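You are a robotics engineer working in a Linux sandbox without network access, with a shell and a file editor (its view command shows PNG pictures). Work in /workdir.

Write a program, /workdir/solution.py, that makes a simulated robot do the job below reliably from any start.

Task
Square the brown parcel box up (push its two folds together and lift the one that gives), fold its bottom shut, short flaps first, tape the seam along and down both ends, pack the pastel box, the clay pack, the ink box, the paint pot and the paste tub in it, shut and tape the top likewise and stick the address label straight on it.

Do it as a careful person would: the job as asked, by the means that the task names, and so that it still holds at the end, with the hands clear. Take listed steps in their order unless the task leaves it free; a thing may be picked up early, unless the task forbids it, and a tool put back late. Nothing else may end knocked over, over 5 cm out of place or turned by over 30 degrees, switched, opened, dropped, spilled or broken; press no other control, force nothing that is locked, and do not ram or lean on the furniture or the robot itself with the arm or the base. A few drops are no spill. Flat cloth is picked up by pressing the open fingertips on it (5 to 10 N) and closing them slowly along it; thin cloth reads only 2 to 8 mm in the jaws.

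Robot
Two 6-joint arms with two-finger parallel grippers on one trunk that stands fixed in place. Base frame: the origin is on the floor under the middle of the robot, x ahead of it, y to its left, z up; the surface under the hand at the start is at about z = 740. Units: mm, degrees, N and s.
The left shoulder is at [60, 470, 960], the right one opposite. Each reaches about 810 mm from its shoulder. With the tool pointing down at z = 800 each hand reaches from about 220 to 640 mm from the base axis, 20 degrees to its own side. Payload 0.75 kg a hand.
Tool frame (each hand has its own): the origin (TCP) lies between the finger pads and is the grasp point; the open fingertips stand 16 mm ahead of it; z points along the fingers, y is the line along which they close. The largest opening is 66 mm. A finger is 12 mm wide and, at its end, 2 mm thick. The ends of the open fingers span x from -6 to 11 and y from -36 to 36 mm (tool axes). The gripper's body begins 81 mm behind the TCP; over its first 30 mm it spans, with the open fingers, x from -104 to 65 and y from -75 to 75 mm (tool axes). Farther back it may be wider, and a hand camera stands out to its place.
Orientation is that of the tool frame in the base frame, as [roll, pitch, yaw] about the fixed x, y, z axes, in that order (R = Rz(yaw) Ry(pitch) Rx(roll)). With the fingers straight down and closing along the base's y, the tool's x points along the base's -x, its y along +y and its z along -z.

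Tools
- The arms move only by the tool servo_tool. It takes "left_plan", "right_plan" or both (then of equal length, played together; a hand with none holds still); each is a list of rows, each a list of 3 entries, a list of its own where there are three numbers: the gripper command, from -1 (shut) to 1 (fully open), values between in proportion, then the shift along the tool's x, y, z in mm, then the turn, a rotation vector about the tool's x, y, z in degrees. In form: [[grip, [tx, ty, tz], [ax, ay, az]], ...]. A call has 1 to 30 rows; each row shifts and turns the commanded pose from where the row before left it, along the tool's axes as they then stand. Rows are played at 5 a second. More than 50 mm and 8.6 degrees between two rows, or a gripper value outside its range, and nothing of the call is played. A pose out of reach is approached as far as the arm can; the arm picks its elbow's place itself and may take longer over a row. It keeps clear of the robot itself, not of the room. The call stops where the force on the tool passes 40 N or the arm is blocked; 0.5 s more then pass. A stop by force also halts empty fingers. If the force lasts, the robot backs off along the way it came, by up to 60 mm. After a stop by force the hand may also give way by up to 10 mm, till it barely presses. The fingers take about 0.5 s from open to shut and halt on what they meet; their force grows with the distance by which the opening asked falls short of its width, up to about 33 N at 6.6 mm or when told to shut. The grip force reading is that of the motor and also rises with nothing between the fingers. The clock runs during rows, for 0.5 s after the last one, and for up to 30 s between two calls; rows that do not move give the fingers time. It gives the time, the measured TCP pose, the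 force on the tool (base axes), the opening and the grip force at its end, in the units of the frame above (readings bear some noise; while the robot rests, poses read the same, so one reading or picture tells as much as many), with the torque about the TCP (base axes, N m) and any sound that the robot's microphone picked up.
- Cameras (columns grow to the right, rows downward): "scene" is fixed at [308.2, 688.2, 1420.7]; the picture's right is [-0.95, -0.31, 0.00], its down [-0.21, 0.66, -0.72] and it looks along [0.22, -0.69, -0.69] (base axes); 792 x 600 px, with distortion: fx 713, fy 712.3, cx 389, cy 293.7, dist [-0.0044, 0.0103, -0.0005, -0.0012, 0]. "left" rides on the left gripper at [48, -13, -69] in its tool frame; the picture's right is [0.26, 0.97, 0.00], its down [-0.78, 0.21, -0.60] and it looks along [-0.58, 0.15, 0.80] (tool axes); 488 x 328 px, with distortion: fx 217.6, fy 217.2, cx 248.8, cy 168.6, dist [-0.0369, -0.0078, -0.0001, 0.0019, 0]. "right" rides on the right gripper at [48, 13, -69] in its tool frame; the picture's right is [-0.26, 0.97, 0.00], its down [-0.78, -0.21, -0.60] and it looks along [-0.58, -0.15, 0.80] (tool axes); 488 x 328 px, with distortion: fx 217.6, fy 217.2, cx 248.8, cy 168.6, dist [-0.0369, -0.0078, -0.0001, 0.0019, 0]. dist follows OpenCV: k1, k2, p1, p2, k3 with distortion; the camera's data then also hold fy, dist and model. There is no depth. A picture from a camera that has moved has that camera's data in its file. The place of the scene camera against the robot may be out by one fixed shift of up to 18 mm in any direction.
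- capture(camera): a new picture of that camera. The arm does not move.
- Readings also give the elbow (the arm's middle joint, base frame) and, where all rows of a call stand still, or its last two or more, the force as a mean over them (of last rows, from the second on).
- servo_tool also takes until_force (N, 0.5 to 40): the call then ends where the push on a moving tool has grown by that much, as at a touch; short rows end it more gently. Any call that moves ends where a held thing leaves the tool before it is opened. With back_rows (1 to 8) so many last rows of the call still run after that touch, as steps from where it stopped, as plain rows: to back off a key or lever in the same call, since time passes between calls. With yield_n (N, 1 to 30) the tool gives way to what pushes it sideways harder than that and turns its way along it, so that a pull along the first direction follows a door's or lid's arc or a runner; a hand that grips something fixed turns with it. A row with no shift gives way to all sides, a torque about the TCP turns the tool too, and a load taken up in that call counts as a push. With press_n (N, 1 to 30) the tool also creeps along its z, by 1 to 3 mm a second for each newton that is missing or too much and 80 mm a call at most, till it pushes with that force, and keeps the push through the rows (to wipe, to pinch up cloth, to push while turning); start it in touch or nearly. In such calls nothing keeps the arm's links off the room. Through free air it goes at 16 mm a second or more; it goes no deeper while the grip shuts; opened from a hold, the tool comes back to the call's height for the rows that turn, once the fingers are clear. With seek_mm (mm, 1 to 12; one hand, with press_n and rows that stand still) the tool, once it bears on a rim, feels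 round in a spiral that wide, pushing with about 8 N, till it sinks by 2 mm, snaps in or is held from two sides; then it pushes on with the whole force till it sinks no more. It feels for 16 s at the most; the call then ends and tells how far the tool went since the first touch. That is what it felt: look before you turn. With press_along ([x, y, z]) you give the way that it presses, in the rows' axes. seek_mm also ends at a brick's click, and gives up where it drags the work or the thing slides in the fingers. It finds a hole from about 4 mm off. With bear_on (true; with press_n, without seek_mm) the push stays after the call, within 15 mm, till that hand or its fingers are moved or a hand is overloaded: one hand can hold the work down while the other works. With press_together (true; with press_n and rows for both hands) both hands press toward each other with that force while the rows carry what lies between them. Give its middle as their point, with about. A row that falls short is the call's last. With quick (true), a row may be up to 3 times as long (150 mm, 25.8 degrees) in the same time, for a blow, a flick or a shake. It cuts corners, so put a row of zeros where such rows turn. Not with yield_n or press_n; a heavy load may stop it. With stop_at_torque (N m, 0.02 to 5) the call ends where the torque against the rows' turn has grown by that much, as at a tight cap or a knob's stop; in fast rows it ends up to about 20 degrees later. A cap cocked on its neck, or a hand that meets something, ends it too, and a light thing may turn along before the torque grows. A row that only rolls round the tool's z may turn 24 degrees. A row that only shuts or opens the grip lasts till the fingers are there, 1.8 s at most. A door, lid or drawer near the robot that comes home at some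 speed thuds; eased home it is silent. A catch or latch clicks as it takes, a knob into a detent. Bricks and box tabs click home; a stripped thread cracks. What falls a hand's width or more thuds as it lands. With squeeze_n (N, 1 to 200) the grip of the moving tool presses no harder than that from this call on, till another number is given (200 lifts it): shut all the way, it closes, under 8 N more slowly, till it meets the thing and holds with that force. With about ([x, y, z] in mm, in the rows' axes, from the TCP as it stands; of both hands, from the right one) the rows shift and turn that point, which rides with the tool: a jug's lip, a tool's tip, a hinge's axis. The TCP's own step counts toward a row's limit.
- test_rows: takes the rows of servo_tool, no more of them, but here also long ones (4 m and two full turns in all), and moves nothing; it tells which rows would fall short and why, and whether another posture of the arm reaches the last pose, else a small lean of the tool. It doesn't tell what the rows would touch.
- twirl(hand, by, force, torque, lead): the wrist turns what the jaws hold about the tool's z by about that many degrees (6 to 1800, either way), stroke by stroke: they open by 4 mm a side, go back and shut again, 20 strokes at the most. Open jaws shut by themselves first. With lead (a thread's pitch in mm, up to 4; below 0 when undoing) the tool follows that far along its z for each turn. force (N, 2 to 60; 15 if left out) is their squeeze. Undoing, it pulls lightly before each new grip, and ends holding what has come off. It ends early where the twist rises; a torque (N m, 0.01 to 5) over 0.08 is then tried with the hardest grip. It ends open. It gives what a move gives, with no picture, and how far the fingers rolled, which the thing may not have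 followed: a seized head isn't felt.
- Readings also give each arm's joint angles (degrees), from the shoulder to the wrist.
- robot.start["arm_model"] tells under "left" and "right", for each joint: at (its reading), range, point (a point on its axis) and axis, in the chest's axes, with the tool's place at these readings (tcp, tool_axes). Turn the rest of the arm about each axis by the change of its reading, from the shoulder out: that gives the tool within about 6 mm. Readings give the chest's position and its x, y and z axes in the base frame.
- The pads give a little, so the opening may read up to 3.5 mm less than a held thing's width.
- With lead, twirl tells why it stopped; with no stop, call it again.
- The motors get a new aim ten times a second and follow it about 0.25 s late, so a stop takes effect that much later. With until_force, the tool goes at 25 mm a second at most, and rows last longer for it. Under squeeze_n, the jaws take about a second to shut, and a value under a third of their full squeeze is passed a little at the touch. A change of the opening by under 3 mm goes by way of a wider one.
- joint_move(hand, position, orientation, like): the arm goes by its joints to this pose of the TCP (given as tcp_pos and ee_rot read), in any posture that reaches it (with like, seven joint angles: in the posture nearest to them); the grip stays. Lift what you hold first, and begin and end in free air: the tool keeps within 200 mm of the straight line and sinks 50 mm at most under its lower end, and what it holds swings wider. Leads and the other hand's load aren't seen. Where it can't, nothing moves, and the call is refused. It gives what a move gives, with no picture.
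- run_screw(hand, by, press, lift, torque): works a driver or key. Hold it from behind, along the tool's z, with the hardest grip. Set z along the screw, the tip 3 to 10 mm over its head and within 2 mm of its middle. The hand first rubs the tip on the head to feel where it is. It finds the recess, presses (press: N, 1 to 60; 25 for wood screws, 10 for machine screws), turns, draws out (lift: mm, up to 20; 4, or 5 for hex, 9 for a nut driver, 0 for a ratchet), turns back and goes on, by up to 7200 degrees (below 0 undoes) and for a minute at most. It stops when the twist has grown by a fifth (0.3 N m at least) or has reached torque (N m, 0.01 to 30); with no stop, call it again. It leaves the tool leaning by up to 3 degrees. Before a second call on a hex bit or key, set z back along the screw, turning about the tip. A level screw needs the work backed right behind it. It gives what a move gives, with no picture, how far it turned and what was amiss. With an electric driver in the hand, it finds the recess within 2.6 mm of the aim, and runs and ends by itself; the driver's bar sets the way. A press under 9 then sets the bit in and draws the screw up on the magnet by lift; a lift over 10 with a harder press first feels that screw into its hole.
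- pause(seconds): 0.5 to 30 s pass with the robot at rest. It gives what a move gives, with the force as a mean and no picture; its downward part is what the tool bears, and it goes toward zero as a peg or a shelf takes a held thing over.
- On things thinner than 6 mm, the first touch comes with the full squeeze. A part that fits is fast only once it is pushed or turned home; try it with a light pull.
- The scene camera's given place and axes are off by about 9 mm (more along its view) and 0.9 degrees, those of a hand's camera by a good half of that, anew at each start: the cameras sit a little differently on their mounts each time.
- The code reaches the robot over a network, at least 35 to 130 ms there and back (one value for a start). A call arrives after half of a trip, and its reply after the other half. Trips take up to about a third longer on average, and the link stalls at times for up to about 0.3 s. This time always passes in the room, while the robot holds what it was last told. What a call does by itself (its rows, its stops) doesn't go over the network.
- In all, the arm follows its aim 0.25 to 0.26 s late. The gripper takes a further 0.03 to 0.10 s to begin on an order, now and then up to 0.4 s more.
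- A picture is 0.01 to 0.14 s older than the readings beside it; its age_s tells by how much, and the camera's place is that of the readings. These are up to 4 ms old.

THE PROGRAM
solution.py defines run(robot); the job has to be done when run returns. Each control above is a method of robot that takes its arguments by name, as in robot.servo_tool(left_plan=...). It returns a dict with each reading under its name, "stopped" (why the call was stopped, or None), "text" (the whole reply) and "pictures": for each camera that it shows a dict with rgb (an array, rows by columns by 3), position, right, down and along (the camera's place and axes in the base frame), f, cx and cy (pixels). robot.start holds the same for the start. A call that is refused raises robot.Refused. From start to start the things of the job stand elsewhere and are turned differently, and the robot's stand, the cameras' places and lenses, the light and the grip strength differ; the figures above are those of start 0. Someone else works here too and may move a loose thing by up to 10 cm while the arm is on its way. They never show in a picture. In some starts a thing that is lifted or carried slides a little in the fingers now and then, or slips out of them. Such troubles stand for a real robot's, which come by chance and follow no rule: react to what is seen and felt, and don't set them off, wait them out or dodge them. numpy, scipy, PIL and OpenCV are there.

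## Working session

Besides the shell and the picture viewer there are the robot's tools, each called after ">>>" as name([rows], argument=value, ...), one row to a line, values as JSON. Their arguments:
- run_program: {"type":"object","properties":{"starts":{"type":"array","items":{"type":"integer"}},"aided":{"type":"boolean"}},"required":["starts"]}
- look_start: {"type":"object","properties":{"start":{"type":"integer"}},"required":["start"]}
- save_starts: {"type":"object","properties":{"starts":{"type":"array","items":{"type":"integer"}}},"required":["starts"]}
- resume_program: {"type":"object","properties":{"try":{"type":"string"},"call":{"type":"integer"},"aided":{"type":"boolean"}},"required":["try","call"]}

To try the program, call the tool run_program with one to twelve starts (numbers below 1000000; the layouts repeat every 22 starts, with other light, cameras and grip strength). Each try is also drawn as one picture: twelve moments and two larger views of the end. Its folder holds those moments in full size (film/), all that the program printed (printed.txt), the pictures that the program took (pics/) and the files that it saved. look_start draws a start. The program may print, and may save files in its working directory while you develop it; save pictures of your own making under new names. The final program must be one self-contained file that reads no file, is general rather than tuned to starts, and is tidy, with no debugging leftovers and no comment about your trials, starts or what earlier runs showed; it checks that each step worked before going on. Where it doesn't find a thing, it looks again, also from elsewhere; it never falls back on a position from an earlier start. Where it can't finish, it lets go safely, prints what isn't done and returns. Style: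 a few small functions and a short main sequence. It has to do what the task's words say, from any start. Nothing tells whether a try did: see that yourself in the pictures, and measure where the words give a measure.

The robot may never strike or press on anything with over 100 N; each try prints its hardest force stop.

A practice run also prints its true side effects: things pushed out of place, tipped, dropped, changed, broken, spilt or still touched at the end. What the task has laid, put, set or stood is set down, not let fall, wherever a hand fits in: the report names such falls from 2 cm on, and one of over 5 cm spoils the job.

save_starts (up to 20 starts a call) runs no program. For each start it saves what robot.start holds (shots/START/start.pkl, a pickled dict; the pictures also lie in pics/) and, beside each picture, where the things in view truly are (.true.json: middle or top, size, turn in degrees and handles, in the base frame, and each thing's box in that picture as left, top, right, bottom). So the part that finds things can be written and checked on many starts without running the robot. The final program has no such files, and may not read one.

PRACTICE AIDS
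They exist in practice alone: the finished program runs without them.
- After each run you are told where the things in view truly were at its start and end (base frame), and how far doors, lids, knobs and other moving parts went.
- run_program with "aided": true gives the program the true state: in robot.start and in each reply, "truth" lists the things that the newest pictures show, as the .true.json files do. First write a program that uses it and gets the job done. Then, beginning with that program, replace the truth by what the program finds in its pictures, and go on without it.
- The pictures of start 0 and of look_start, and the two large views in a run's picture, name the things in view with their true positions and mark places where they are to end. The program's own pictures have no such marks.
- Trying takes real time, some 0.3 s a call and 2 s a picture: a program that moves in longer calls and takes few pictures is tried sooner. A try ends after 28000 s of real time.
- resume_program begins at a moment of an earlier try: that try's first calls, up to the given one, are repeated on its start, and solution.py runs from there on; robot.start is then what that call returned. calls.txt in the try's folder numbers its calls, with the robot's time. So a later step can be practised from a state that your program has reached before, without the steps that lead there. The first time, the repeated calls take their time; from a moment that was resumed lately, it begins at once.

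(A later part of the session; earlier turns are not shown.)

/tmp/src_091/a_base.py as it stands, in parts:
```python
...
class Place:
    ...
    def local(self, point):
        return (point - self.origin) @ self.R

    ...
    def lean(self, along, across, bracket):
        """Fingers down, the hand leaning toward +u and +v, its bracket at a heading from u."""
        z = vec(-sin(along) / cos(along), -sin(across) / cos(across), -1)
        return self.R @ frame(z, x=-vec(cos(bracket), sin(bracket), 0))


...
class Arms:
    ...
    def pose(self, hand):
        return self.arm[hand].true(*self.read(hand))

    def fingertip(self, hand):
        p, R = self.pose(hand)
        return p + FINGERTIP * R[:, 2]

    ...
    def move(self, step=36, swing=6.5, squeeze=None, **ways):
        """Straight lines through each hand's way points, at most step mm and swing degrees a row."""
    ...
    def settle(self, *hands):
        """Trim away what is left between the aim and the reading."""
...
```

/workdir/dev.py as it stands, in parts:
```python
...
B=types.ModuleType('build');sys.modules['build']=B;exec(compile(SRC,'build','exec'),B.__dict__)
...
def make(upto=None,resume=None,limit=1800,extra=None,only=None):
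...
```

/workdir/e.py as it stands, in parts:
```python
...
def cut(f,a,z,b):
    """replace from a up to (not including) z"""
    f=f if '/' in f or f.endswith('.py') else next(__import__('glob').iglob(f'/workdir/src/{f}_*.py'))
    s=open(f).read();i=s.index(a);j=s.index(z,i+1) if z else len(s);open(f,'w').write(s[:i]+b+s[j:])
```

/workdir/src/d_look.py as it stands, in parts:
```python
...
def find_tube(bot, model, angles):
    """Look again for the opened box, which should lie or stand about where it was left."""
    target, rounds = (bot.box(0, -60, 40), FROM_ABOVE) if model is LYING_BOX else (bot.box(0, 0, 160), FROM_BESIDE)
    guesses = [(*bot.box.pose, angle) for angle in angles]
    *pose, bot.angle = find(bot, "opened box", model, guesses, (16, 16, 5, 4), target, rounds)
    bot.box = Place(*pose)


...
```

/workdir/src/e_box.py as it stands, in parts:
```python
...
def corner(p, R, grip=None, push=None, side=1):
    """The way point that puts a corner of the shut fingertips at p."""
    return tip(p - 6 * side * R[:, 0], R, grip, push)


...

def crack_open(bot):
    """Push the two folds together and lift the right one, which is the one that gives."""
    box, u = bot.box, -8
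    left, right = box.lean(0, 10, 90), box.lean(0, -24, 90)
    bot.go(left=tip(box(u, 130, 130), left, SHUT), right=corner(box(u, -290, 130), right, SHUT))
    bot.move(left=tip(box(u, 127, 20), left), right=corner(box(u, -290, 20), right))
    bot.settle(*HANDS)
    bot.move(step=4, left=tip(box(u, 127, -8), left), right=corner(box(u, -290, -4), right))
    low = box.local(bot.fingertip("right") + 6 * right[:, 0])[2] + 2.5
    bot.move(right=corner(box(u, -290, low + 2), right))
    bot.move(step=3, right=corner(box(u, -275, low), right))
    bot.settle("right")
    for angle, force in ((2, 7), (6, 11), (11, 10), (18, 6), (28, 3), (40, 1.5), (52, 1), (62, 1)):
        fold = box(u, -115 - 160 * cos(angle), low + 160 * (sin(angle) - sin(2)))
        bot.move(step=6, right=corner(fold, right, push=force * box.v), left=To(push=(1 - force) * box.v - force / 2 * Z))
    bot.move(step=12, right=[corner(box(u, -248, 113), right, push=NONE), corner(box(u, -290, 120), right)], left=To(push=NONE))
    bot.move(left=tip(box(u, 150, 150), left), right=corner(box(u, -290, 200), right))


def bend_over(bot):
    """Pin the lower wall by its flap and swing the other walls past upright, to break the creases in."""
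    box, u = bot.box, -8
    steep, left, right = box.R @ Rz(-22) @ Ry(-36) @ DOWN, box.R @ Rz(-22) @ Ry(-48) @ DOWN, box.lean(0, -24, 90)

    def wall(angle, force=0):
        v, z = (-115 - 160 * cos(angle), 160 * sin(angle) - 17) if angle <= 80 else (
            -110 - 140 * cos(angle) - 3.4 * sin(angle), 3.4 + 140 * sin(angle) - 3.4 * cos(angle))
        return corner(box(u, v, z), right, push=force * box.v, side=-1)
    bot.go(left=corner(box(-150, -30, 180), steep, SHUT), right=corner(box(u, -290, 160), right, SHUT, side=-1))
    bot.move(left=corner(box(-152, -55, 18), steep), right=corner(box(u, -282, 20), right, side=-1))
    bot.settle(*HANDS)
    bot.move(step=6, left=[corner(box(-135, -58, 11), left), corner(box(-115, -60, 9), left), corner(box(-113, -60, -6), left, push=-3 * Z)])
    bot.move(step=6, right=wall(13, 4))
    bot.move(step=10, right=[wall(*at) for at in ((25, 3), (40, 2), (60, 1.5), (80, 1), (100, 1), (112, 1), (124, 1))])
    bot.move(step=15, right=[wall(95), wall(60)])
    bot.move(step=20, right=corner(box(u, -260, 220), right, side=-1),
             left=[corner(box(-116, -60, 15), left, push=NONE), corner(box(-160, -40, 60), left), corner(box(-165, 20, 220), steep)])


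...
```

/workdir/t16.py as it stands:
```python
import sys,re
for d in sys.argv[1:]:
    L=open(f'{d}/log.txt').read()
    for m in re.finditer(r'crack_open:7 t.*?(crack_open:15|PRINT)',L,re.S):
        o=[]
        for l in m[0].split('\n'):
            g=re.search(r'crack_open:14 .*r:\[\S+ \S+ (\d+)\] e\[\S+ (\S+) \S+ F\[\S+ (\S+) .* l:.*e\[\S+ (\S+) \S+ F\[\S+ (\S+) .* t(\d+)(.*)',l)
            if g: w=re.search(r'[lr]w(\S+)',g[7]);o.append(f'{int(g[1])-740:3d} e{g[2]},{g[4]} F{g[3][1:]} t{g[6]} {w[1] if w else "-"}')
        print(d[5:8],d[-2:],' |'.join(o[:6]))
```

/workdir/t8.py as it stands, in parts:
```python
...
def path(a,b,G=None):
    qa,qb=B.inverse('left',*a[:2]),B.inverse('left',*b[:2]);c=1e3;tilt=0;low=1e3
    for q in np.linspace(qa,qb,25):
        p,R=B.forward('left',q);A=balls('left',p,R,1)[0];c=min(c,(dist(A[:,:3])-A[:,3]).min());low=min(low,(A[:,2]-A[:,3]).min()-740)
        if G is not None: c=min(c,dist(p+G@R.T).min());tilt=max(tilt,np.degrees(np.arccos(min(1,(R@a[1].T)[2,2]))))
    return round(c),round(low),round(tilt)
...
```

```bash
cd /workdir; cp -r src /tmp/src_092; cat > /tmp/p.py <<'E'
from e import *
cut('e','def crack_open','def bend_over','''def crack_open(bot):
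    """Push the two folds together, each with a fingertip's corner between its layers, and lift the right one, which gives."""
    box, u = bot.box, -8
    left, right = box.lean(0, 16, 90), box.lean(0, -18, 90)
    bot.go(left=tip(box(u, 130, 130), left, SHUT), right=corner(box(u, -297, 130), right, SHUT))
    bot.move(left=tip(box(u, 129, 20), left), right=corner(box(u, -297, 20), right))
    bot.settle(*HANDS)
    bot.move(step=4, left=tip(box(u, 129, -5), left), right=corner(box(u, -297, -4), right))
    low = box.local(bot.fingertip("right") + 6 * right[:, 0])[2]
    bot.move(step=4, right=[corner(box(u, v, low), right) for v in (-295, -262)])
    start, stop = box.local(bot.fingertip("right") + 6 * right[:, 0])[1], bot.pose("left")[0] - 2 * Z
    for angle, force in ((0, 5), (5, 6), (6, 8), (7, 10), (8, 12), (9, 14), (10, 16), (13, 10), (18, 6), (28, 3), (40, 2), (52, 1.5), (62, 1.5)):
        fold = box(u, start + 160 - 160 * cos(angle), low + 160 * sin(angle))
        bot.move(step=6, right=corner(fold, right, push=force * box.v), left=To(stop, push=(1 - force) * box.v - 3 * Z))
        if (bot.aim("right").p - bot.pose("right")[0]) @ box.v > 16:
            break
    bot.move(step=12, right=[corner(box(u, -248, 113), right, push=NONE), corner(box(u, -290, 120), right)], left=To(push=NONE))
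    bot.move(left=tip(box(u, 150, 150), left), right=corner(box(u, -290, 200), right))


''')
E
cat e.py; PYTHONPATH=. python3 /tmp/p.py; NOMALLOC=1 python3 dry.py 14 2>&1 | cut -c1-120 | head; cat > solution.py <<'E'
import sys;sys.path.insert(0,'/workdir')
import dev
run=dev.make(upto='make_room',extra=lambda b:(dev.B.crack_open(b),dev.B.find_tube(b,dev.B.LYING_BOX,(3,13,25))),limit=600)
E
cat stub.py; sed -i 's/o\[:6\]/o[:10]/' t16.py
```

```text
def sub(f,a,b,n=None):
    f=f if '/' in f or f.endswith('.py') else next(__import__('glob').iglob(f'/workdir/src/{f}_*.py'))
    s=open(f).read();assert a in s,(f,a);open(f,'w').write(s.replace(a,b))
def cut(f,a,z,b):
    """replace from a up to (not including) z"""
    f=f if '/' in f or f.endswith('.py') else next(__import__('glob').iglob(f'/workdir/src/{f}_*.py'))
    s=open(f).read();i=s.index(a);j=s.index(z,i+1) if z else len(s);open(f,'w').write(s[:i]+b+s[j:])
-- 14
DONE 8s
sim s 785.5
import sys;sys.path.insert(0,'/workdir')
import dev
run=dev.make(limit=2700)
```

>>> run_program(starts=[57,58,61,13,35,39,36,17,52,62], aided=true)

```text
start 57: the program ran to its end; ended at 111 s after 65 calls; force stops 0; side effects: none; picture: runs/093_start57/film.png
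truly, at the start (base frame, mm): brown parcel box middle [465.0, -25.0, 742.0], turned -90.0 degrees; pastel box middle [453.0, 247.0, 757.0], turned 123.0 degrees; brown parcel box inside top [425.0, -25.0, 823.0], turned -90.0 degrees; clay pack middle [544.0, 252.0, 760.0], turned 123.0 degrees; ink box middle [614.0, 291.0, 773.0], turned 123.0 degrees; paint pot middle [488.0, 341.0, 769.0], turned -147.0 degrees; paste tub middle [563.0, 371.0, 764.0], turned -147.0 degrees; address label middle [679.0, -180.0, 815.0], turned -90.0 degrees; brown parcel box front bottom flap middle [379.0, -25.0, 742.0], turned to 0.0 degrees (shut 90.0, open 0.0); brown parcel box back bottom flap middle [379.0, -185.0, 751.0], turned to 0.0 degrees (shut 90.0, open 0.0); brown parcel box left bottom flap middle [383.0, 5.0, 748.0], turned to 0.0 degrees (shut 90.0, open 0.0); goods tray middle [520.0, 290.0, 745.0], turned 123.0 degrees; brown parcel box left wall middle [465.0, 5.0, 748.0], turned to 2.0 degrees (shut 90.0, open 0.0); brown parcel box back wall middle [465.0, -185.0, 751.0], turned to 178.0 degrees (shut 90.0, open 0.0); brown parcel box left top flap middle [547.0, 5.0, 748.0], turned to 0.0 degrees (shut 90.0, open 0.0); brown parcel box front top flap middle [551.0, -25.0, 742.0], turned to 0.0 degrees (shut 90.0, open 0.0)
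truly, at the end (base frame, mm): brown parcel box middle [464.0, 5.0, 742.0], turned -93.0 degrees; pastel box middle [453.0, 247.0, 757.0], turned 123.0 degrees; brown parcel box inside top [425.0, 7.0, 824.0], turned -93.0 degrees; clay pack middle [544.0, 252.0, 760.0], turned 123.0 degrees; ink box middle [614.0, 291.0, 773.0], turned 123.0 degrees; paint pot middle [488.0, 341.0, 769.0], turned -147.0 degrees; paste tub middle [563.0, 371.0, 764.0], turned -147.0 degrees; address label middle [679.0, -180.0, 815.0], turned -90.0 degrees; brown parcel box back wall middle [456.0, -154.0, 751.0], turned to 178.0 degrees (shut 90.0, open 0.0); brown parcel box left wall middle [466.0, 35.0, 748.0], turned to 2.0 degrees (shut 90.0, open 0.0); brown parcel box left bottom flap middle [383.0, 40.0, 748.0], turned to 0.4 degrees (shut 90.0, open 0.0); brown parcel box back bottom flap middle [370.0, -150.0, 751.0], turned to 0.4 degrees (shut 90.0, open 0.0); brown parcel box front bottom flap middle [378.0, 10.0, 742.0], turned to -0.0 degrees (shut 90.0, open 0.0); brown parcel box back top flap middle [542.0, -159.0, 751.0], turned to 0.4 degrees (shut 90.0, open 0.0); brown parcel box left top flap middle [548.0, 31.0, 748.0], turned to 0.2 degrees (shut 90.0, open 0.0); brown parcel box front top flap middle [550.0, 1.0, 742.0], turned to -0.0 degrees (shut 90.0, open 0.0)
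truly, parts that move: brown parcel box front bottom flap turns from 90 (shut) to 0 (open) degrees: 0 at the start, 0 to 0.1 on the way, -0 at the end; brown parcel box back bottom flap turns from 90 (shut) to 0 (open) degrees: 0 at the start, 0 to 0.4 on the way, 0.4 at the end; brown parcel box left bottom flap turns from 90 (shut) to 0 (open) degrees: 0 at the start, 0 to 0.4 on the way, 0.4 at the end; brown parcel box left wall turns from 90 (shut) to 0 (open) degrees: 2 at the start, 2 to 2 on the way, 2 at the end; brown parcel box back wall turns from 90 (shut) to 0 (open) degrees: 178 at the start, 178 to 178 on the way, 178 at the end; brown parcel box left top flap turns from 90 (shut) to 0 (open) degrees: 0 at the start, 0 to 0.2 on the way, 0.2 at the end; brown parcel box front top flap turns from 90 (shut) to 0 (open) degrees: 0 at the start, 0 to 0 on the way, -0 at the end; brown parcel box back top flap turns from 90 (shut) to 0 (open) degrees: 0 at the start, 0 to 0.4 on the way, 0.4 at the end
DONE 179s

start 58: the program ran to its end; ended at 83 s after 46 calls; force stops 0; side effects: none; picture: runs/093_start58/film.png
truly, at the start (base frame, mm): brown parcel box middle [465.0, 25.0, 742.0], turned -90.0 degrees; pastel box middle [519.0, 267.0, 757.0], turned 114.0 degrees; brown parcel box inside top [425.0, 25.0, 823.0], turned -90.0 degrees; clay pack middle [610.0, 259.0, 760.0], turned 114.0 degrees; ink box middle [685.0, 287.0, 773.0], turned 114.0 degrees; paint pot middle [568.0, 355.0, 769.0], turned -156.0 degrees; paste tub middle [647.0, 374.0, 764.0], turned -156.0 degrees; address label middle [679.0, -130.0, 815.0], turned -90.0 degrees; brown parcel box back bottom flap middle [379.0, -135.0, 751.0], turned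 to 0.0 degrees (shut 90.0, open 0.0); brown parcel box front bottom flap middle [379.0, 25.0, 742.0], turned to 0.0 degrees (shut 90.0, open 0.0); brown parcel box left bottom flap middle [383.0, 55.0, 748.0], turned to 0.0 degrees (shut 90.0, open 0.0); brown parcel box back wall middle [465.0, -135.0, 751.0], turned to 178.0 degrees (shut 90.0, open 0.0); brown parcel box left wall middle [465.0, 55.0, 748.0], turned to 2.0 degrees (shut 90.0, open 0.0); brown parcel box back top flap middle [551.0, -135.0, 751.0], turned to 0.0 degrees (shut 90.0, open 0.0); brown parcel box front top flap middle [551.0, 25.0, 742.0], turned to 0.0 degrees (shut 90.0, open 0.0); brown parcel box left top flap middle [547.0, 55.0, 748.0], turned to 0.0 degrees (shut 90.0, open 0.0)
truly, at the end (base frame, mm): pastel box middle [519.0, 269.0, 757.0], turned 114.0 degrees; brown parcel box inside top [429.0, 35.0, 824.0], turned -91.0 degrees; clay pack middle [610.0, 260.0, 760.0], turned 114.0 degrees; ink box middle [686.0, 288.0, 773.0], turned 114.0 degrees; paint pot middle [568.0, 356.0, 769.0], turned -156.0 degrees; paste tub middle [647.0, 375.0, 764.0], turned -156.0 degrees; address label middle [679.0, -130.0, 815.0], turned -90.0 degrees; brown parcel box left bottom flap middle [386.0, 66.0, 748.0], turned to 0.2 degrees (shut 90.0, open 0.0); brown parcel box back wall middle [466.0, -126.0, 751.0], turned to 178.0 degrees (shut 90.0, open 0.0); brown parcel box left wall middle [469.0, 64.0, 748.0], turned to 2.0 degrees (shut 90.0, open 0.0); brown parcel box back bottom flap middle [379.0, -124.0, 751.0], turned to 0.5 degrees (shut 90.0, open 0.0); brown parcel box front bottom flap middle [382.0, 36.0, 742.0], turned to -0.0 degrees (shut 90.0, open 0.0); brown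 parcel box back top flap middle [552.0, -127.0, 751.0], turned to 0.5 degrees (shut 90.0, open 0.0); brown parcel box left top flap middle [551.0, 63.0, 748.0], turned to 0.2 degrees (shut 90.0, open 0.0); brown parcel box front top flap middle [555.0, 33.0, 742.0], turned to -0.0 degrees (shut 90.0, open 0.0); red tape gun middle [496.0, -340.0, 769.0], turned 0.0 degrees
truly, parts that move: brown parcel box back bottom flap turns from 90 (shut) to 0 (open) degrees: 0 at the start, 0 to 0.5 on the way, 0.5 at the end; brown parcel box front bottom flap turns from 90 (shut) to 0 (open) degrees: 0 at the start, 0 to 0 on the way, -0 at the end; brown parcel box left bottom flap turns from 90 (shut) to 0 (open) degrees: 0 at the start, 0 to 0.2 on the way, 0.2 at the end; brown parcel box back wall turns from 90 (shut) to 0 (open) degrees: 178 at the start, 178 to 178 on the way, 178 at the end; brown parcel box left wall turns from 90 (shut) to 0 (open) degrees: 2 at the start, 2 to 2 on the way, 2 at the end; brown parcel box back top flap turns from 90 (shut) to 0 (open) degrees: 0 at the start, 0 to 0.5 on the way, 0.5 at the end; brown parcel box front top flap turns from 90 (shut) to 0 (open) degrees: 0 at the start, 0 to 0 on the way, -0 at the end; brown parcel box left top flap turns from 90 (shut) to 0 (open) degrees: 0 at the start, 0 to 0.2 on the way, 0.2 at the end
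DONE 140s

start 61: the program ran to its end; ended at 86 s after 52 calls; force stops 0; side effects: pc carton right is still touched; pc carton left is still touched; picture: runs/093_start61/film.png
truly, at the start (base frame, mm): brown parcel box middle [421.0, -75.0, 742.0], turned -108.0 degrees; pastel box middle [516.0, 298.0, 757.0], turned -80.0 degrees; brown parcel box inside top [384.0, -63.0, 823.0], turned -108.0 degrees; clay pack middle [429.0, 328.0, 760.0], turned -80.0 degrees; ink box middle [349.0, 320.0, 773.0], turned -80.0 degrees; paint pot middle [447.0, 225.0, 769.0], turned 10.0 degrees; paste tub middle [366.0, 226.0, 764.0], turned 10.0 degrees; address label middle [623.0, -315.0, 815.0], turned -120.0 degrees; brown parcel box back bottom flap middle [290.0, -201.0, 751.0], turned to 0.0 degrees (shut 90.0, open 0.0); brown parcel box front bottom flap middle [339.0, -48.0, 742.0], turned to 0.0 degrees (shut 90.0, open 0.0); brown parcel box left bottom flap middle [352.0, -21.0, 748.0], turned to 0.0 degrees (shut 90.0, open 0.0); brown parcel box back wall middle [372.0, -227.0, 751.0], turned to 178.0 degrees (shut 90.0, open 0.0); goods tray middle [437.0, 284.0, 745.0], turned -80.0 degrees; brown parcel box left wall middle [431.0, -46.0, 748.0], turned to 2.0 degrees (shut 90.0, open 0.0); brown parcel box right bottom flap middle [284.0, -230.0, 745.0], turned to -0.0 degrees (shut 90.0, open 0.0); brown parcel box right wall middle [363.0, -256.0, 745.0], turned to 2.0 degrees (shut 90.0, open 0.0)
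truly, at the end (base frame, mm): pastel box middle [516.0, 298.0, 757.0], turned -80.0 degrees; brown parcel box inside top [439.0, 4.0, 831.0], turned -105.0 degrees; clay pack middle [429.0, 328.0, 760.0], turned -80.0 degrees; ink box middle [349.0, 320.0, 773.0], turned -80.0 degrees; paint pot middle [447.0, 225.0, 769.0], turned 10.0 degrees; paste tub middle [366.0, 226.0, 764.0], turned 10.0 degrees; address label middle [623.0, -315.0, 815.0], turned -120.0 degrees; brown parcel box right wall middle [425.0, -194.0, 764.0], turned to 2.0 degrees (shut 90.0, open 0.0); brown parcel box left wall middle [483.0, 18.0, 754.0], turned to 2.0 degrees (shut 90.0, open 0.0); brown parcel box right bottom flap middle [346.0, -172.0, 765.0], turned to 0.0 degrees (shut 90.0, open 0.0); brown parcel box left bottom flap middle [404.0, 40.0, 754.0], turned to 0.3 degrees (shut 90.0, open 0.0); brown parcel box back wall middle [433.0, -164.0, 769.0], turned to 178.0 degrees (shut 90.0, open 0.0); brown parcel box right top flap middle [505.0, -215.0, 764.0], turned to -0.0 degrees (shut 90.0, open 0.0); brown parcel box left top flap middle [563.0, -3.0, 754.0], turned to 0.0 degrees (shut 90.0, open 0.0); brown parcel box back bottom flap middle [350.0, -142.0, 769.0], turned to 0.0 degrees (shut 90.0, open 0.0); brown parcel box front bottom flap middle [392.0, 12.0, 750.0], turned to 0.0 degrees (shut 90.0, open 0.0)
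truly, parts that move: brown parcel box back bottom flap turns from 90 (shut) to 0 (open) degrees: 0 at the start, 0 to 0 on the way, 0 at the end; brown parcel box front bottom flap turns from 90 (shut) to 0 (open) degrees: 0 at the start, 0 to 0.1 on the way, 0 at the end; brown parcel box left bottom flap turns from 90 (shut) to 0 (open) degrees: 0 at the start, 0 to 0.3 on the way, 0.3 at the end; brown parcel box back wall turns from 90 (shut) to 0 (open) degrees: 178 at the start, 178 to 178 on the way, 178 at the end; brown parcel box left wall turns from 90 (shut) to 0 (open) degrees: 2 at the start, 2 to 2 on the way, 2 at the end; brown parcel box right bottom flap turns from 90 (shut) to 0 (open) degrees: -0 at the start, -0 to -0 on the way, 0 at the end; brown parcel box right wall turns from 90 (shut) to 0 (open) degrees: 2 at the start, 2 to 2 on the way, 2 at the end; brown parcel box right top flap turns from 90 (shut) to 0 (open) degrees: -0 at the start, -0 to -0 on the way, -0 at the end
EXC make_room Trouble('stopped in row 1 (left hand): the arm was blocked (hand on something outside); the commanded pose is now the me

start 13: the program ran to its end; ended at 89 s after 53 calls; force stops 0; side effects: none; picture: runs/093_start13/film.png
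truly, at the start (base frame, mm): brown parcel box middle [465.0, -25.0, 742.0], turned -90.0 degrees; pastel box middle [453.0, 247.0, 757.0], turned 123.0 degrees; brown parcel box inside top [425.0, -25.0, 823.0], turned -90.0 degrees; clay pack middle [544.0, 252.0, 760.0], turned 123.0 degrees; ink box middle [614.0, 291.0, 773.0], turned 123.0 degrees; paint pot middle [488.0, 341.0, 769.0], turned -147.0 degrees; paste tub middle [563.0, 371.0, 764.0], turned -147.0 degrees; address label middle [679.0, -180.0, 815.0], turned -90.0 degrees; goods tray middle [520.0, 290.0, 745.0], turned 123.0 degrees; brown parcel box front bottom flap middle [379.0, -25.0, 742.0], turned to 0.0 degrees (shut 90.0, open 0.0); brown parcel box left bottom flap middle [383.0, 5.0, 748.0], turned to 0.0 degrees (shut 90.0, open 0.0); brown parcel box back bottom flap middle [379.0, -185.0, 751.0], turned to 0.0 degrees (shut 90.0, open 0.0); brown parcel box right bottom flap middle [383.0, -215.0, 745.0], turned to -0.0 degrees (shut 90.0, open 0.0); brown parcel box left wall middle [465.0, 5.0, 748.0], turned to 2.0 degrees (shut 90.0, open 0.0); brown parcel box back wall middle [465.0, -185.0, 751.0], turned to 178.0 degrees (shut 90.0, open 0.0); brown parcel box right wall middle [465.0, -215.0, 745.0], turned to 2.0 degrees (shut 90.0, open 0.0)
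truly, at the end (base frame, mm): pastel box middle [453.0, 247.0, 757.0], turned 123.0 degrees; brown parcel box inside top [441.0, 14.0, 824.0], turned -95.0 degrees; clay pack middle [544.0, 252.0, 760.0], turned 123.0 degrees; ink box middle [614.0, 291.0, 773.0], turned 123.0 degrees; paint pot middle [488.0, 341.0, 769.0], turned -147.0 degrees; address label middle [679.0, -180.0, 815.0], turned -90.0 degrees; brown parcel box left wall middle [483.0, 41.0, 749.0], turned to 2.0 degrees (shut 90.0, open 0.0); brown parcel box right wall middle [465.0, -179.0, 744.0], turned to 2.0 degrees (shut 90.0, open 0.0); brown parcel box left bottom flap middle [401.0, 47.0, 748.0], turned to 0.3 degrees (shut 90.0, open 0.0); brown parcel box right bottom flap middle [383.0, -172.0, 744.0], turned to -0.0 degrees (shut 90.0, open 0.0); brown parcel box back wall middle [468.0, -149.0, 751.0], turned to 178.0 degrees (shut 90.0, open 0.0); brown parcel box left top flap middle [566.0, 34.0, 749.0], turned to 0.0 degrees (shut 90.0, open 0.0); brown parcel box right top flap middle [547.0, -186.0, 744.0], turned to -0.0 degrees (shut 90.0, open 0.0); red tape gun middle [496.0, -390.0, 769.0], turned 0.0 degrees; brown parcel box back bottom flap middle [382.0, -142.0, 751.0], turned to 0.0 degrees (shut 90.0, open 0.0); brown parcel box front bottom flap middle [395.0, 18.0, 742.0], turned to 0.0 degrees (shut 90.0, open 0.0)
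truly, parts that move: brown parcel box front bottom flap turns from 90 (shut) to 0 (open) degrees: 0 at the start, 0 to 0.1 on the way, 0 at the end; brown parcel box left bottom flap turns from 90 (shut) to 0 (open) degrees: 0 at the start, 0 to 0.3 on the way, 0.3 at the end; brown parcel box back bottom flap turns from 90 (shut) to 0 (open) degrees: 0 at the start, 0 to 0 on the way, 0 at the end; brown parcel box right bottom flap turns from 90 (shut) to 0 (open) degrees: -0 at the start, -0 to -0 on the way, -0 at the end; brown parcel box left wall turns from 90 (shut) to 0 (open) degrees: 2 at the start, 2 to 2 on the way, 2 at the end; brown parcel box back wall turns from 90 (shut) to 0 (open) degrees: 178 at the start, 178 to 178 on the way, 178 at the end; brown parcel box right wall turns from 90 (shut) to 0 (open) degrees: 2 at the start, 2 to 2 on the way, 2 at the end; brown parcel box right top flap turns from 90 (shut) to 0 (open) degrees: -0 at the start, -0 to -0 on the way, -0 at the end
EXC make_room Trouble('stopped in row 1 (left hand): the arm was blocked (hand on something outside); the commanded pose is now the me

start 35: the program ran to its end; ended at 88 s after 53 calls; force stops 0; side effects: pc carton right is still touched; pc carton left is still touched; pc tray is still touched; picture: runs/093_start35/film.png
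truly, at the start (base frame, mm): brown parcel box middle [465.0, -25.0, 742.0], turned -90.0 degrees; pastel box middle [453.0, 247.0, 757.0], turned 123.0 degrees; brown parcel box inside top [425.0, -25.0, 823.0], turned -90.0 degrees; clay pack middle [544.0, 252.0, 760.0], turned 123.0 degrees; ink box middle [614.0, 291.0, 773.0], turned 123.0 degrees; paint pot middle [488.0, 341.0, 769.0], turned -147.0 degrees; paste tub middle [563.0, 371.0, 764.0], turned -147.0 degrees; address label middle [679.0, -180.0, 815.0], turned -90.0 degrees; goods tray middle [520.0, 290.0, 745.0], turned 123.0 degrees; brown parcel box left bottom flap middle [383.0, 5.0, 748.0], turned to 0.0 degrees (shut 90.0, open 0.0); brown parcel box front bottom flap middle [379.0, -25.0, 742.0], turned to 0.0 degrees (shut 90.0, open 0.0); brown parcel box back bottom flap middle [379.0, -185.0, 751.0], turned to 0.0 degrees (shut 90.0, open 0.0); brown parcel box left wall middle [465.0, 5.0, 748.0], turned to 2.0 degrees (shut 90.0, open 0.0); brown parcel box right bottom flap middle [383.0, -215.0, 745.0], turned to -0.0 degrees (shut 90.0, open 0.0); brown parcel box back wall middle [465.0, -185.0, 751.0], turned to 178.0 degrees (shut 90.0, open 0.0); brown parcel box right wall middle [465.0, -215.0, 745.0], turned to 2.0 degrees (shut 90.0, open 0.0)
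truly, at the end (base frame, mm): pastel box middle [453.0, 247.0, 757.0], turned 123.0 degrees; brown parcel box inside top [441.0, 18.0, 832.0], turned -94.0 degrees; clay pack middle [544.0, 252.0, 760.0], turned 123.0 degrees; ink box middle [614.0, 291.0, 773.0], turned 123.0 degrees; paint pot middle [488.0, 341.0, 769.0], turned -147.0 degrees; paste tub middle [563.0, 371.0, 764.0], turned -147.0 degrees; address label middle [679.0, -180.0, 815.0], turned -90.0 degrees; brown parcel box right wall middle [467.0, -180.0, 769.0], turned to 2.1 degrees (shut 90.0, open 0.0); brown parcel box left wall middle [481.0, 39.0, 755.0], turned to 2.1 degrees (shut 90.0, open 0.0); brown parcel box right bottom flap middle [384.0, -175.0, 769.0], turned to 0.0 degrees (shut 90.0, open 0.0); brown parcel box left bottom flap middle [399.0, 45.0, 755.0], turned to 0.3 degrees (shut 90.0, open 0.0); brown parcel box back wall middle [469.0, -150.0, 773.0], turned to 177.9 degrees (shut 90.0, open 0.0); brown parcel box right top flap middle [549.0, -186.0, 768.0], turned to -0.0 degrees (shut 90.0, open 0.0); brown parcel box left top flap middle [564.0, 34.0, 755.0], turned to 0.0 degrees (shut 90.0, open 0.0); brown parcel box back bottom flap middle [383.0, -144.0, 773.0], turned to 0.0 degrees (shut 90.0, open 0.0); red tape gun middle [496.0, -390.0, 769.0], turned 0.0 degrees
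truly, parts that move: brown parcel box left bottom flap turns from 90 (shut) to 0 (open) degrees: 0 at the start, 0 to 0.3 on the way, 0.3 at the end; brown parcel box front bottom flap turns from 90 (shut) to 0 (open) degrees: 0 at the start, 0 to 0.1 on the way, 0 at the end; brown parcel box back bottom flap turns from 90 (shut) to 0 (open) degrees: 0 at the start, 0 to 0 on the way, 0 at the end; brown parcel box left wall turns from 90 (shut) to 0 (open) degrees: 2 at the start, 2 to 2.1 on the way, 2.1 at the end; brown parcel box right bottom flap turns from 90 (shut) to 0 (open) degrees: -0 at the start, -0 to -0 on the way, 0 at the end; brown parcel box back wall turns from 90 (shut) to 0 (open) degrees: 178 at the start, 177.9 to 178 on the way, 177.9 at the end; brown parcel box right wall turns from 90 (shut) to 0 (open) degrees: 2 at the start, 2 to 2.1 on the way, 2.1 at the end; brown parcel box right top flap turns from 90 (shut) to 0 (open) degrees: -0 at the start, -0 to -0 on the way, -0 at the end
EXC make_room Trouble('stopped in row 1 (left hand): the arm was blocked (hand on something outside); the commanded pose is now the me

start 39: the program ran to its end; ended at 90 s after 53 calls; force stops 0; side effects: pc carton right is still touched; pc carton left is still touched; picture: runs/093_start39/film.png
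truly, at the start (base frame, mm): brown parcel box middle [421.0, -75.0, 742.0], turned -108.0 degrees; pastel box middle [516.0, 298.0, 757.0], turned -80.0 degrees; brown parcel box inside top [384.0, -63.0, 823.0], turned -108.0 degrees; clay pack middle [429.0, 328.0, 760.0], turned -80.0 degrees; ink box middle [349.0, 320.0, 773.0], turned -80.0 degrees; paint pot middle [447.0, 225.0, 769.0], turned 10.0 degrees; paste tub middle [366.0, 226.0, 764.0], turned 10.0 degrees; address label middle [623.0, -315.0, 815.0], turned -120.0 degrees; goods tray middle [437.0, 284.0, 745.0], turned -80.0 degrees; brown parcel box left bottom flap middle [352.0, -21.0, 748.0], turned to 0.0 degrees (shut 90.0, open 0.0); brown parcel box front bottom flap middle [339.0, -48.0, 742.0], turned to 0.0 degrees (shut 90.0, open 0.0); brown parcel box back bottom flap middle [290.0, -201.0, 751.0], turned to 0.0 degrees (shut 90.0, open 0.0); brown parcel box left wall middle [431.0, -46.0, 748.0], turned to 2.0 degrees (shut 90.0, open 0.0); brown parcel box right bottom flap middle [284.0, -230.0, 745.0], turned to -0.0 degrees (shut 90.0, open 0.0); brown parcel box back wall middle [372.0, -227.0, 751.0], turned to 178.0 degrees (shut 90.0, open 0.0); brown parcel box right wall middle [363.0, -256.0, 745.0], turned to 2.0 degrees (shut 90.0, open 0.0)
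truly, at the end (base frame, mm): pastel box middle [516.0, 298.0, 757.0], turned -80.0 degrees; brown parcel box inside top [440.0, 3.0, 831.0], turned -105.0 degrees; clay pack middle [429.0, 328.0, 760.0], turned -80.0 degrees; ink box middle [349.0, 320.0, 773.0], turned -80.0 degrees; paint pot middle [447.0, 225.0, 769.0], turned 10.0 degrees; paste tub middle [366.0, 226.0, 764.0], turned 10.0 degrees; address label middle [623.0, -315.0, 815.0], turned -120.0 degrees; brown parcel box right wall middle [427.0, -195.0, 764.0], turned to 2.0 degrees (shut 90.0, open 0.0); brown parcel box left wall middle [485.0, 17.0, 754.0], turned to 2.0 degrees (shut 90.0, open 0.0); brown parcel box right bottom flap middle [347.0, -173.0, 765.0], turned to 0.1 degrees (shut 90.0, open 0.0); brown parcel box back wall middle [435.0, -165.0, 769.0], turned to 178.0 degrees (shut 90.0, open 0.0); brown parcel box left bottom flap middle [405.0, 39.0, 754.0], turned to 0.3 degrees (shut 90.0, open 0.0); brown parcel box left top flap middle [564.0, -5.0, 754.0], turned to 0.0 degrees (shut 90.0, open 0.0); brown parcel box right top flap middle [506.0, -217.0, 764.0], turned to -0.0 degrees (shut 90.0, open 0.0); brown parcel box back bottom flap middle [352.0, -143.0, 769.0], turned to 0.0 degrees (shut 90.0, open 0.0); brown parcel box front bottom flap middle [394.0, 11.0, 749.0], turned to 0.0 degrees (shut 90.0, open 0.0)
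truly, parts that move: brown parcel box left bottom flap turns from 90 (shut) to 0 (open) degrees: 0 at the start, 0 to 0.3 on the way, 0.3 at the end; brown parcel box front bottom flap turns from 90 (shut) to 0 (open) degrees: 0 at the start, 0 to 0.1 on the way, 0 at the end; brown parcel box back bottom flap turns from 90 (shut) to 0 (open) degrees: 0 at the start, 0 to 0 on the way, 0 at the end; brown parcel box left wall turns from 90 (shut) to 0 (open) degrees: 2 at the start, 2 to 2 on the way, 2 at the end; brown parcel box right bottom flap turns from 90 (shut) to 0 (open) degrees: -0 at the start, -0 to 0.1 on the way, 0.1 at the end; brown parcel box back wall turns from 90 (shut) to 0 (open) degrees: 178 at the start, 178 to 178 on the way, 178 at the end; brown parcel box right wall turns from 90 (shut) to 0 (open) degrees: 2 at the start, 2 to 2 on the way, 2 at the end; brown parcel box right top flap turns from 90 (shut) to 0 (open) degrees: -0 at the start, -0 to -0 on the way, -0 at the end
EXC make_room Trouble('stopped in row 1 (left hand): the arm was blocked (hand on something outside); the commanded pose is now the me

start 36: the program ran to its end; ended at 135 s after 76 calls; force stops 1, the hardest at 40 N; side effects: none; picture: runs/093_start36/film.png
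truly, at the start (base frame, mm): brown parcel box middle [465.0, 25.0, 742.0], turned -90.0 degrees; pastel box middle [519.0, 267.0, 757.0], turned 114.0 degrees; brown parcel box inside top [425.0, 25.0, 823.0], turned -90.0 degrees; clay pack middle [610.0, 259.0, 760.0], turned 114.0 degrees; ink box middle [685.0, 287.0, 773.0], turned 114.0 degrees; paint pot middle [568.0, 355.0, 769.0], turned -156.0 degrees; paste tub middle [647.0, 374.0, 764.0], turned -156.0 degrees; address label middle [679.0, -130.0, 815.0], turned -90.0 degrees; brown parcel box back bottom flap middle [379.0, -135.0, 751.0], turned to 0.0 degrees (shut 90.0, open 0.0); brown parcel box back wall middle [465.0, -135.0, 751.0], turned to 178.0 degrees (shut 90.0, open 0.0); brown parcel box front bottom flap middle [379.0, 25.0, 742.0], turned to 0.0 degrees (shut 90.0, open 0.0); brown parcel box left bottom flap middle [383.0, 55.0, 748.0], turned to 0.0 degrees (shut 90.0, open 0.0); brown parcel box left wall middle [465.0, 55.0, 748.0], turned to 2.0 degrees (shut 90.0, open 0.0); brown parcel box back top flap middle [551.0, -135.0, 751.0], turned to 0.0 degrees (shut 90.0, open 0.0); goods tray middle [592.0, 300.0, 745.0], turned 114.0 degrees; brown parcel box front top flap middle [551.0, 25.0, 742.0], turned to 0.0 degrees (shut 90.0, open 0.0)
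truly, at the end (base frame, mm): brown parcel box middle [475.0, 18.0, 742.0], turned -94.0 degrees; pastel box middle [519.0, 267.0, 757.0], turned 114.0 degrees; brown parcel box inside top [436.0, 21.0, 824.0], turned -94.0 degrees; clay pack middle [610.0, 259.0, 760.0], turned 114.0 degrees; ink box middle [685.0, 287.0, 773.0], turned 114.0 degrees; paint pot middle [568.0, 355.0, 769.0], turned -156.0 degrees; paste tub middle [647.0, 374.0, 764.0], turned -156.0 degrees; address label middle [679.0, -130.0, 815.0], turned -90.0 degrees; brown parcel box back wall middle [463.0, -141.0, 751.0], turned to 178.0 degrees (shut 90.0, open 0.0); brown parcel box back bottom flap middle [377.0, -134.0, 751.0], turned to 0.4 degrees (shut 90.0, open 0.0); brown parcel box left bottom flap middle [396.0, 55.0, 748.0], turned to 0.4 degrees (shut 90.0, open 0.0); brown parcel box left wall middle [478.0, 48.0, 748.0], turned to 2.0 degrees (shut 90.0, open 0.0); brown parcel box back top flap middle [549.0, -148.0, 751.0], turned to 0.4 degrees (shut 90.0, open 0.0); brown parcel box front bottom flap middle [389.0, 25.0, 742.0], turned to -0.0 degrees (shut 90.0, open 0.0); red tape gun middle [501.0, -337.0, 769.0], turned -1.0 degrees; brown parcel box left top flap middle [560.0, 42.0, 748.0], turned to 0.2 degrees (shut 90.0, open 0.0)
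truly, parts that move: brown parcel box back bottom flap turns from 90 (shut) to 0 (open) degrees: 0 at the start, 0 to 0.4 on the way, 0.4 at the end; brown parcel box back wall turns from 90 (shut) to 0 (open) degrees: 178 at the start, 178 to 178 on the way, 178 at the end; brown parcel box front bottom flap turns from 90 (shut) to 0 (open) degrees: 0 at the start, 0 to 0 on the way, -0 at the end; brown parcel box left bottom flap turns from 90 (shut) to 0 (open) degrees: 0 at the start, 0 to 0.4 on the way, 0.4 at the end; brown parcel box left wall turns from 90 (shut) to 0 (open) degrees: 2 at the start, 2 to 2 on the way, 2 at the end; brown parcel box back top flap turns from 90 (shut) to 0 (open) degrees: 0 at the start, 0 to 0.4 on the way, 0.4 at the end; brown parcel box front top flap turns from 90 (shut) to 0 (open) degrees: 0 at the start, 0 to 0.1 on the way, 0.1 at the end; brown parcel box right wall turns from 90 (shut) to 0 (open) degrees: 2 at the start, 2 to 2 on the way, 2 at the end
Letting go to look again: stopped in row 1 (right hand): the force on the tool passed its limit at 40 N (the readings are from after the stop); the commanded pose is now the measured one.
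DONE 209s

start 17: the program ran to its end; ended at 87 s after 52 calls; force stops 0; side effects: pc carton right is still touched; pc carton left is still touched; picture: runs/093_start17/film.png
truly, at the start (base frame, mm): pastel box middle [516.0, 298.0, 757.0], turned -80.0 degrees; brown parcel box inside top [384.0, -63.0, 823.0], turned -108.0 degrees; clay pack middle [429.0, 328.0, 760.0], turned -80.0 degrees; ink box middle [349.0, 320.0, 773.0], turned -80.0 degrees; paint pot middle [447.0, 225.0, 769.0], turned 10.0 degrees; paste tub middle [366.0, 226.0, 764.0], turned 10.0 degrees; address label middle [623.0, -315.0, 815.0], turned -120.0 degrees; brown parcel box left bottom flap middle [352.0, -21.0, 748.0], turned to 0.0 degrees (shut 90.0, open 0.0); brown parcel box front bottom flap middle [339.0, -48.0, 742.0], turned to 0.0 degrees (shut 90.0, open 0.0); brown parcel box back bottom flap middle [290.0, -201.0, 751.0], turned to 0.0 degrees (shut 90.0, open 0.0); brown parcel box left wall middle [431.0, -46.0, 748.0], turned to 2.0 degrees (shut 90.0, open 0.0); goods tray middle [437.0, 284.0, 745.0], turned -80.0 degrees; brown parcel box right bottom flap middle [284.0, -230.0, 745.0], turned to -0.0 degrees (shut 90.0, open 0.0); brown parcel box back wall middle [372.0, -227.0, 751.0], turned to 178.0 degrees (shut 90.0, open 0.0); brown parcel box right wall middle [363.0, -256.0, 745.0], turned to 2.0 degrees (shut 90.0, open 0.0); brown parcel box left top flap middle [509.0, -72.0, 748.0], turned to 0.0 degrees (shut 90.0, open 0.0)
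truly, at the end (base frame, mm): pastel box middle [516.0, 298.0, 757.0], turned -80.0 degrees; brown parcel box inside top [439.0, 1.0, 830.0], turned -105.0 degrees; clay pack middle [429.0, 328.0, 760.0], turned -80.0 degrees; ink box middle [349.0, 320.0, 773.0], turned -80.0 degrees; paint pot middle [447.0, 225.0, 769.0], turned 10.0 degrees; paste tub middle [366.0, 226.0, 764.0], turned 10.0 degrees; address label middle [623.0, -315.0, 815.0], turned -120.0 degrees; brown parcel box right wall middle [426.0, -197.0, 763.0], turned to 2.0 degrees (shut 90.0, open 0.0); brown parcel box left wall middle [484.0, 15.0, 753.0], turned to 2.0 degrees (shut 90.0, open 0.0); brown parcel box right bottom flap middle [346.0, -175.0, 763.0], turned to 0.1 degrees (shut 90.0, open 0.0); brown parcel box back wall middle [434.0, -167.0, 768.0], turned to 178.0 degrees (shut 90.0, open 0.0); brown parcel box left bottom flap middle [404.0, 37.0, 754.0], turned to 0.3 degrees (shut 90.0, open 0.0); brown parcel box right top flap middle [505.0, -219.0, 762.0], turned to -0.0 degrees (shut 90.0, open 0.0); brown parcel box left top flap middle [563.0, -6.0, 753.0], turned to 0.0 degrees (shut 90.0, open 0.0); brown parcel box back bottom flap middle [351.0, -145.0, 768.0], turned to 0.0 degrees (shut 90.0, open 0.0); brown parcel box front bottom flap middle [393.0, 9.0, 749.0], turned to 0.0 degrees (shut 90.0, open 0.0)
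truly, parts that move: brown parcel box left bottom flap turns from 90 (shut) to 0 (open) degrees: 0 at the start, 0 to 0.3 on the way, 0.3 at the end; brown parcel box front bottom flap turns from 90 (shut) to 0 (open) degrees: 0 at the start, 0 to 0.1 on the way, 0 at the end; brown parcel box back bottom flap turns from 90 (shut) to 0 (open) degrees: 0 at the start, 0 to 0 on the way, 0 at the end; brown parcel box left wall turns from 90 (shut) to 0 (open) degrees: 2 at the start, 2 to 2 on the way, 2 at the end; brown parcel box right bottom flap turns from 90 (shut) to 0 (open) degrees: -0 at the start, -0 to 0.1 on the way, 0.1 at the end; brown parcel box back wall turns from 90 (shut) to 0 (open) degrees: 178 at the start, 178 to 178 on the way, 178 at the end; brown parcel box right wall turns from 90 (shut) to 0 (open) degrees: 2 at the start, 2 to 2 on the way, 2 at the end; brown parcel box left top flap turns from 90 (shut) to 0 (open) degrees: 0 at the start, 0 to 0 on the way, 0 at the end
EXC make_room Trouble('stopped in row 1 (left hand): the arm was blocked (hand on something outside); the commanded pose is now the me

start 52: the program ran to its end; ended at 90 s after 52 calls; force stops 0; side effects: pc carton right is still touched; pc carton left is still touched; picture: runs/093_start52/film.png
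truly, at the start (base frame, mm): brown parcel box middle [492.0, 20.0, 742.0], turned -81.0 degrees; pastel box middle [387.0, 393.0, 757.0], turned 42.0 degrees; brown parcel box inside top [453.0, 13.0, 823.0], turned -81.0 degrees; clay pack middle [406.0, 303.0, 760.0], turned 42.0 degrees; ink box middle [456.0, 240.0, 773.0], turned 42.0 degrees; paint pot middle [485.0, 373.0, 769.0], turned 132.0 degrees; paste tub middle [527.0, 303.0, 764.0], turned 132.0 degrees; address label middle [692.0, -167.0, 815.0], turned -68.0 degrees; goods tray middle [440.0, 333.0, 745.0], turned 42.0 degrees; brown parcel box front bottom flap middle [407.0, 6.0, 742.0], turned to 0.0 degrees (shut 90.0, open 0.0); brown parcel box left bottom flap middle [406.0, 36.0, 748.0], turned to 0.0 degrees (shut 90.0, open 0.0); brown parcel box back bottom flap middle [432.0, -152.0, 751.0], turned to 0.0 degrees (shut 90.0, open 0.0); brown parcel box left wall middle [488.0, 50.0, 748.0], turned to 2.0 degrees (shut 90.0, open 0.0); brown parcel box back wall middle [518.0, -138.0, 751.0], turned to 178.0 degrees (shut 90.0, open 0.0); brown parcel box left top flap middle [569.0, 63.0, 748.0], turned to 0.0 degrees (shut 90.0, open 0.0); brown parcel box front top flap middle [578.0, 33.0, 742.0], turned to 0.0 degrees (shut 90.0, open 0.0)
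truly, at the end (base frame, mm): brown parcel box middle [476.0, 25.0, 750.0], turned -99.0 degrees; pastel box middle [387.0, 393.0, 757.0], turned 42.0 degrees; brown parcel box inside top [439.0, 37.0, 832.0], turned -99.0 degrees; clay pack middle [406.0, 303.0, 760.0], turned 42.0 degrees; ink box middle [456.0, 240.0, 773.0], turned 42.0 degrees; paint pot middle [485.0, 373.0, 769.0], turned 132.0 degrees; paste tub middle [527.0, 303.0, 764.0], turned 132.0 degrees; address label middle [692.0, -167.0, 815.0], turned -68.0 degrees; brown parcel box right wall middle [447.0, -162.0, 767.0], turned to 2.1 degrees (shut 90.0, open 0.0); brown parcel box left wall middle [481.0, 55.0, 755.0], turned to 2.1 degrees (shut 90.0, open 0.0); brown parcel box left bottom flap middle [400.0, 68.0, 755.0], turned to 0.3 degrees (shut 90.0, open 0.0); brown parcel box right bottom flap middle [366.0, -149.0, 768.0], turned to -0.0 degrees (shut 90.0, open 0.0); brown parcel box back wall middle [452.0, -132.0, 772.0], turned to 177.9 degrees (shut 90.0, open 0.0); red tape gun middle [473.0, -349.0, 769.0], turned 7.0 degrees; brown parcel box right top flap middle [529.0, -175.0, 767.0], turned to -0.0 degrees (shut 90.0, open 0.0); brown parcel box left top flap middle [562.0, 43.0, 754.0], turned to 0.0 degrees (shut 90.0, open 0.0)
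truly, parts that move: brown parcel box front bottom flap turns from 90 (shut) to 0 (open) degrees: 0 at the start, 0 to 0 on the way, 0 at the end; brown parcel box left bottom flap turns from 90 (shut) to 0 (open) degrees: 0 at the start, 0 to 0.3 on the way, 0.3 at the end; brown parcel box back bottom flap turns from 90 (shut) to 0 (open) degrees: 0 at the start, 0 to 0 on the way, 0 at the end; brown parcel box left wall turns from 90 (shut) to 0 (open) degrees: 2 at the start, 2 to 2.1 on the way, 2.1 at the end; brown parcel box back wall turns from 90 (shut) to 0 (open) degrees: 178 at the start, 177.9 to 178 on the way, 177.9 at the end; brown parcel box left top flap turns from 90 (shut) to 0 (open) degrees: 0 at the start, 0 to 0 on the way, 0 at the end; brown parcel box front top flap turns from 90 (shut) to 0 (open) degrees: 0 at the start, 0 to 0 on the way, 0 at the end; brown parcel box back top flap turns from 90 (shut) to 0 (open) degrees: 0 at the start, 0 to 0 on the way, 0 at the end
EXC make_room Trouble('stopped in row 1 (left hand): the arm was blocked (hand on something outside); the commanded pose is now the me

start 62: the program ran to its end; ended at 92 s after 54 calls; force stops 0; side effects: pc carton right is still touched; pc carton left is still touched; picture: runs/093_start62/film.png
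truly, at the start (base frame, mm): brown parcel box middle [451.0, -59.0, 742.0], turned -93.0 degrees; pastel box middle [621.0, 242.0, 757.0], turned -120.0 degrees; brown parcel box inside top [412.0, -56.0, 823.0], turned -93.0 degrees; clay pack middle [575.0, 321.0, 760.0], turned -120.0 degrees; ink box middle [508.0, 365.0, 773.0], turned -120.0 degrees; paint pot middle [522.0, 230.0, 769.0], turned -30.0 degrees; paste tub middle [460.0, 283.0, 764.0], turned -30.0 degrees; address label middle [694.0, -255.0, 815.0], turned -102.0 degrees; brown parcel box front bottom flap middle [365.0, -54.0, 742.0], turned to 0.0 degrees (shut 90.0, open 0.0); brown parcel box left bottom flap middle [371.0, -24.0, 748.0], turned to 0.0 degrees (shut 90.0, open 0.0); brown parcel box back bottom flap middle [356.0, -213.0, 751.0], turned to 0.0 degrees (shut 90.0, open 0.0); brown parcel box left wall middle [453.0, -29.0, 748.0], turned to 2.0 degrees (shut 90.0, open 0.0); brown parcel box back wall middle [442.0, -218.0, 751.0], turned to 178.0 degrees (shut 90.0, open 0.0); goods tray middle [552.0, 282.0, 745.0], turned -120.0 degrees; brown parcel box left top flap middle [535.0, -34.0, 748.0], turned to 0.0 degrees (shut 90.0, open 0.0); brown parcel box front top flap middle [538.0, -64.0, 742.0], turned to 0.0 degrees (shut 90.0, open 0.0)
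truly, at the end (base frame, mm): pastel box middle [621.0, 242.0, 757.0], turned -120.0 degrees; brown parcel box inside top [434.0, -5.0, 833.0], turned -94.0 degrees; clay pack middle [575.0, 321.0, 760.0], turned -120.0 degrees; ink box middle [508.0, 365.0, 773.0], turned -120.0 degrees; paint pot middle [522.0, 230.0, 769.0], turned -30.0 degrees; paste tub middle [460.0, 283.0, 764.0], turned -30.0 degrees; address label middle [694.0, -255.0, 815.0], turned -102.0 degrees; brown parcel box right wall middle [461.0, -203.0, 770.0], turned to 2.0 degrees (shut 90.0, open 0.0); brown parcel box left wall middle [474.0, 17.0, 755.0], turned to 2.0 degrees (shut 90.0, open 0.0); brown parcel box right bottom flap middle [379.0, -197.0, 770.0], turned to 0.0 degrees (shut 90.0, open 0.0); brown parcel box back wall middle [463.0, -172.0, 774.0], turned to 178.0 degrees (shut 90.0, open 0.0); brown parcel box left bottom flap middle [392.0, 22.0, 755.0], turned to 0.3 degrees (shut 90.0, open 0.0); brown parcel box right top flap middle [543.0, -207.0, 769.0], turned to -0.0 degrees (shut 90.0, open 0.0); brown parcel box left top flap middle [557.0, 12.0, 755.0], turned to 0.0 degrees (shut 90.0, open 0.0); brown parcel box back bottom flap middle [377.0, -167.0, 774.0], turned to 0.0 degrees (shut 90.0, open 0.0); brown parcel box front bottom flap middle [386.0, -8.0, 751.0], turned to 0.1 degrees (shut 90.0, open 0.0)
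truly, parts that move: brown parcel box front bottom flap turns from 90 (shut) to 0 (open) degrees: 0 at the start, 0 to 0.1 on the way, 0.1 at the end; brown parcel box left bottom flap turns from 90 (shut) to 0 (open) degrees: 0 at the start, 0 to 0.3 on the way, 0.3 at the end; brown parcel box back bottom flap turns from 90 (shut) to 0 (open) degrees: 0 at the start, 0 to 0 on the way, 0 at the end; brown parcel box left wall turns from 90 (shut) to 0 (open) degrees: 2 at the start, 2 to 2 on the way, 2 at the end; brown parcel box back wall turns from 90 (shut) to 0 (open) degrees: 178 at the start, 178 to 178 on the way, 178 at the end; brown parcel box left top flap turns from 90 (shut) to 0 (open) degrees: 0 at the start, 0 to 0 on the way, 0 at the end; brown parcel box front top flap turns from 90 (shut) to 0 (open) degrees: 0 at the start, 0 to 0 on the way, 0 at the end; brown parcel box back top flap turns from 90 (shut) to 0 (open) degrees: 0 at the start, 0 to 0 on the way, 0 at the end
EXC make_room Trouble('stopped in row 1 (left hand): the arm was blocked (hand on something outside); the commanded pose is now the me
```

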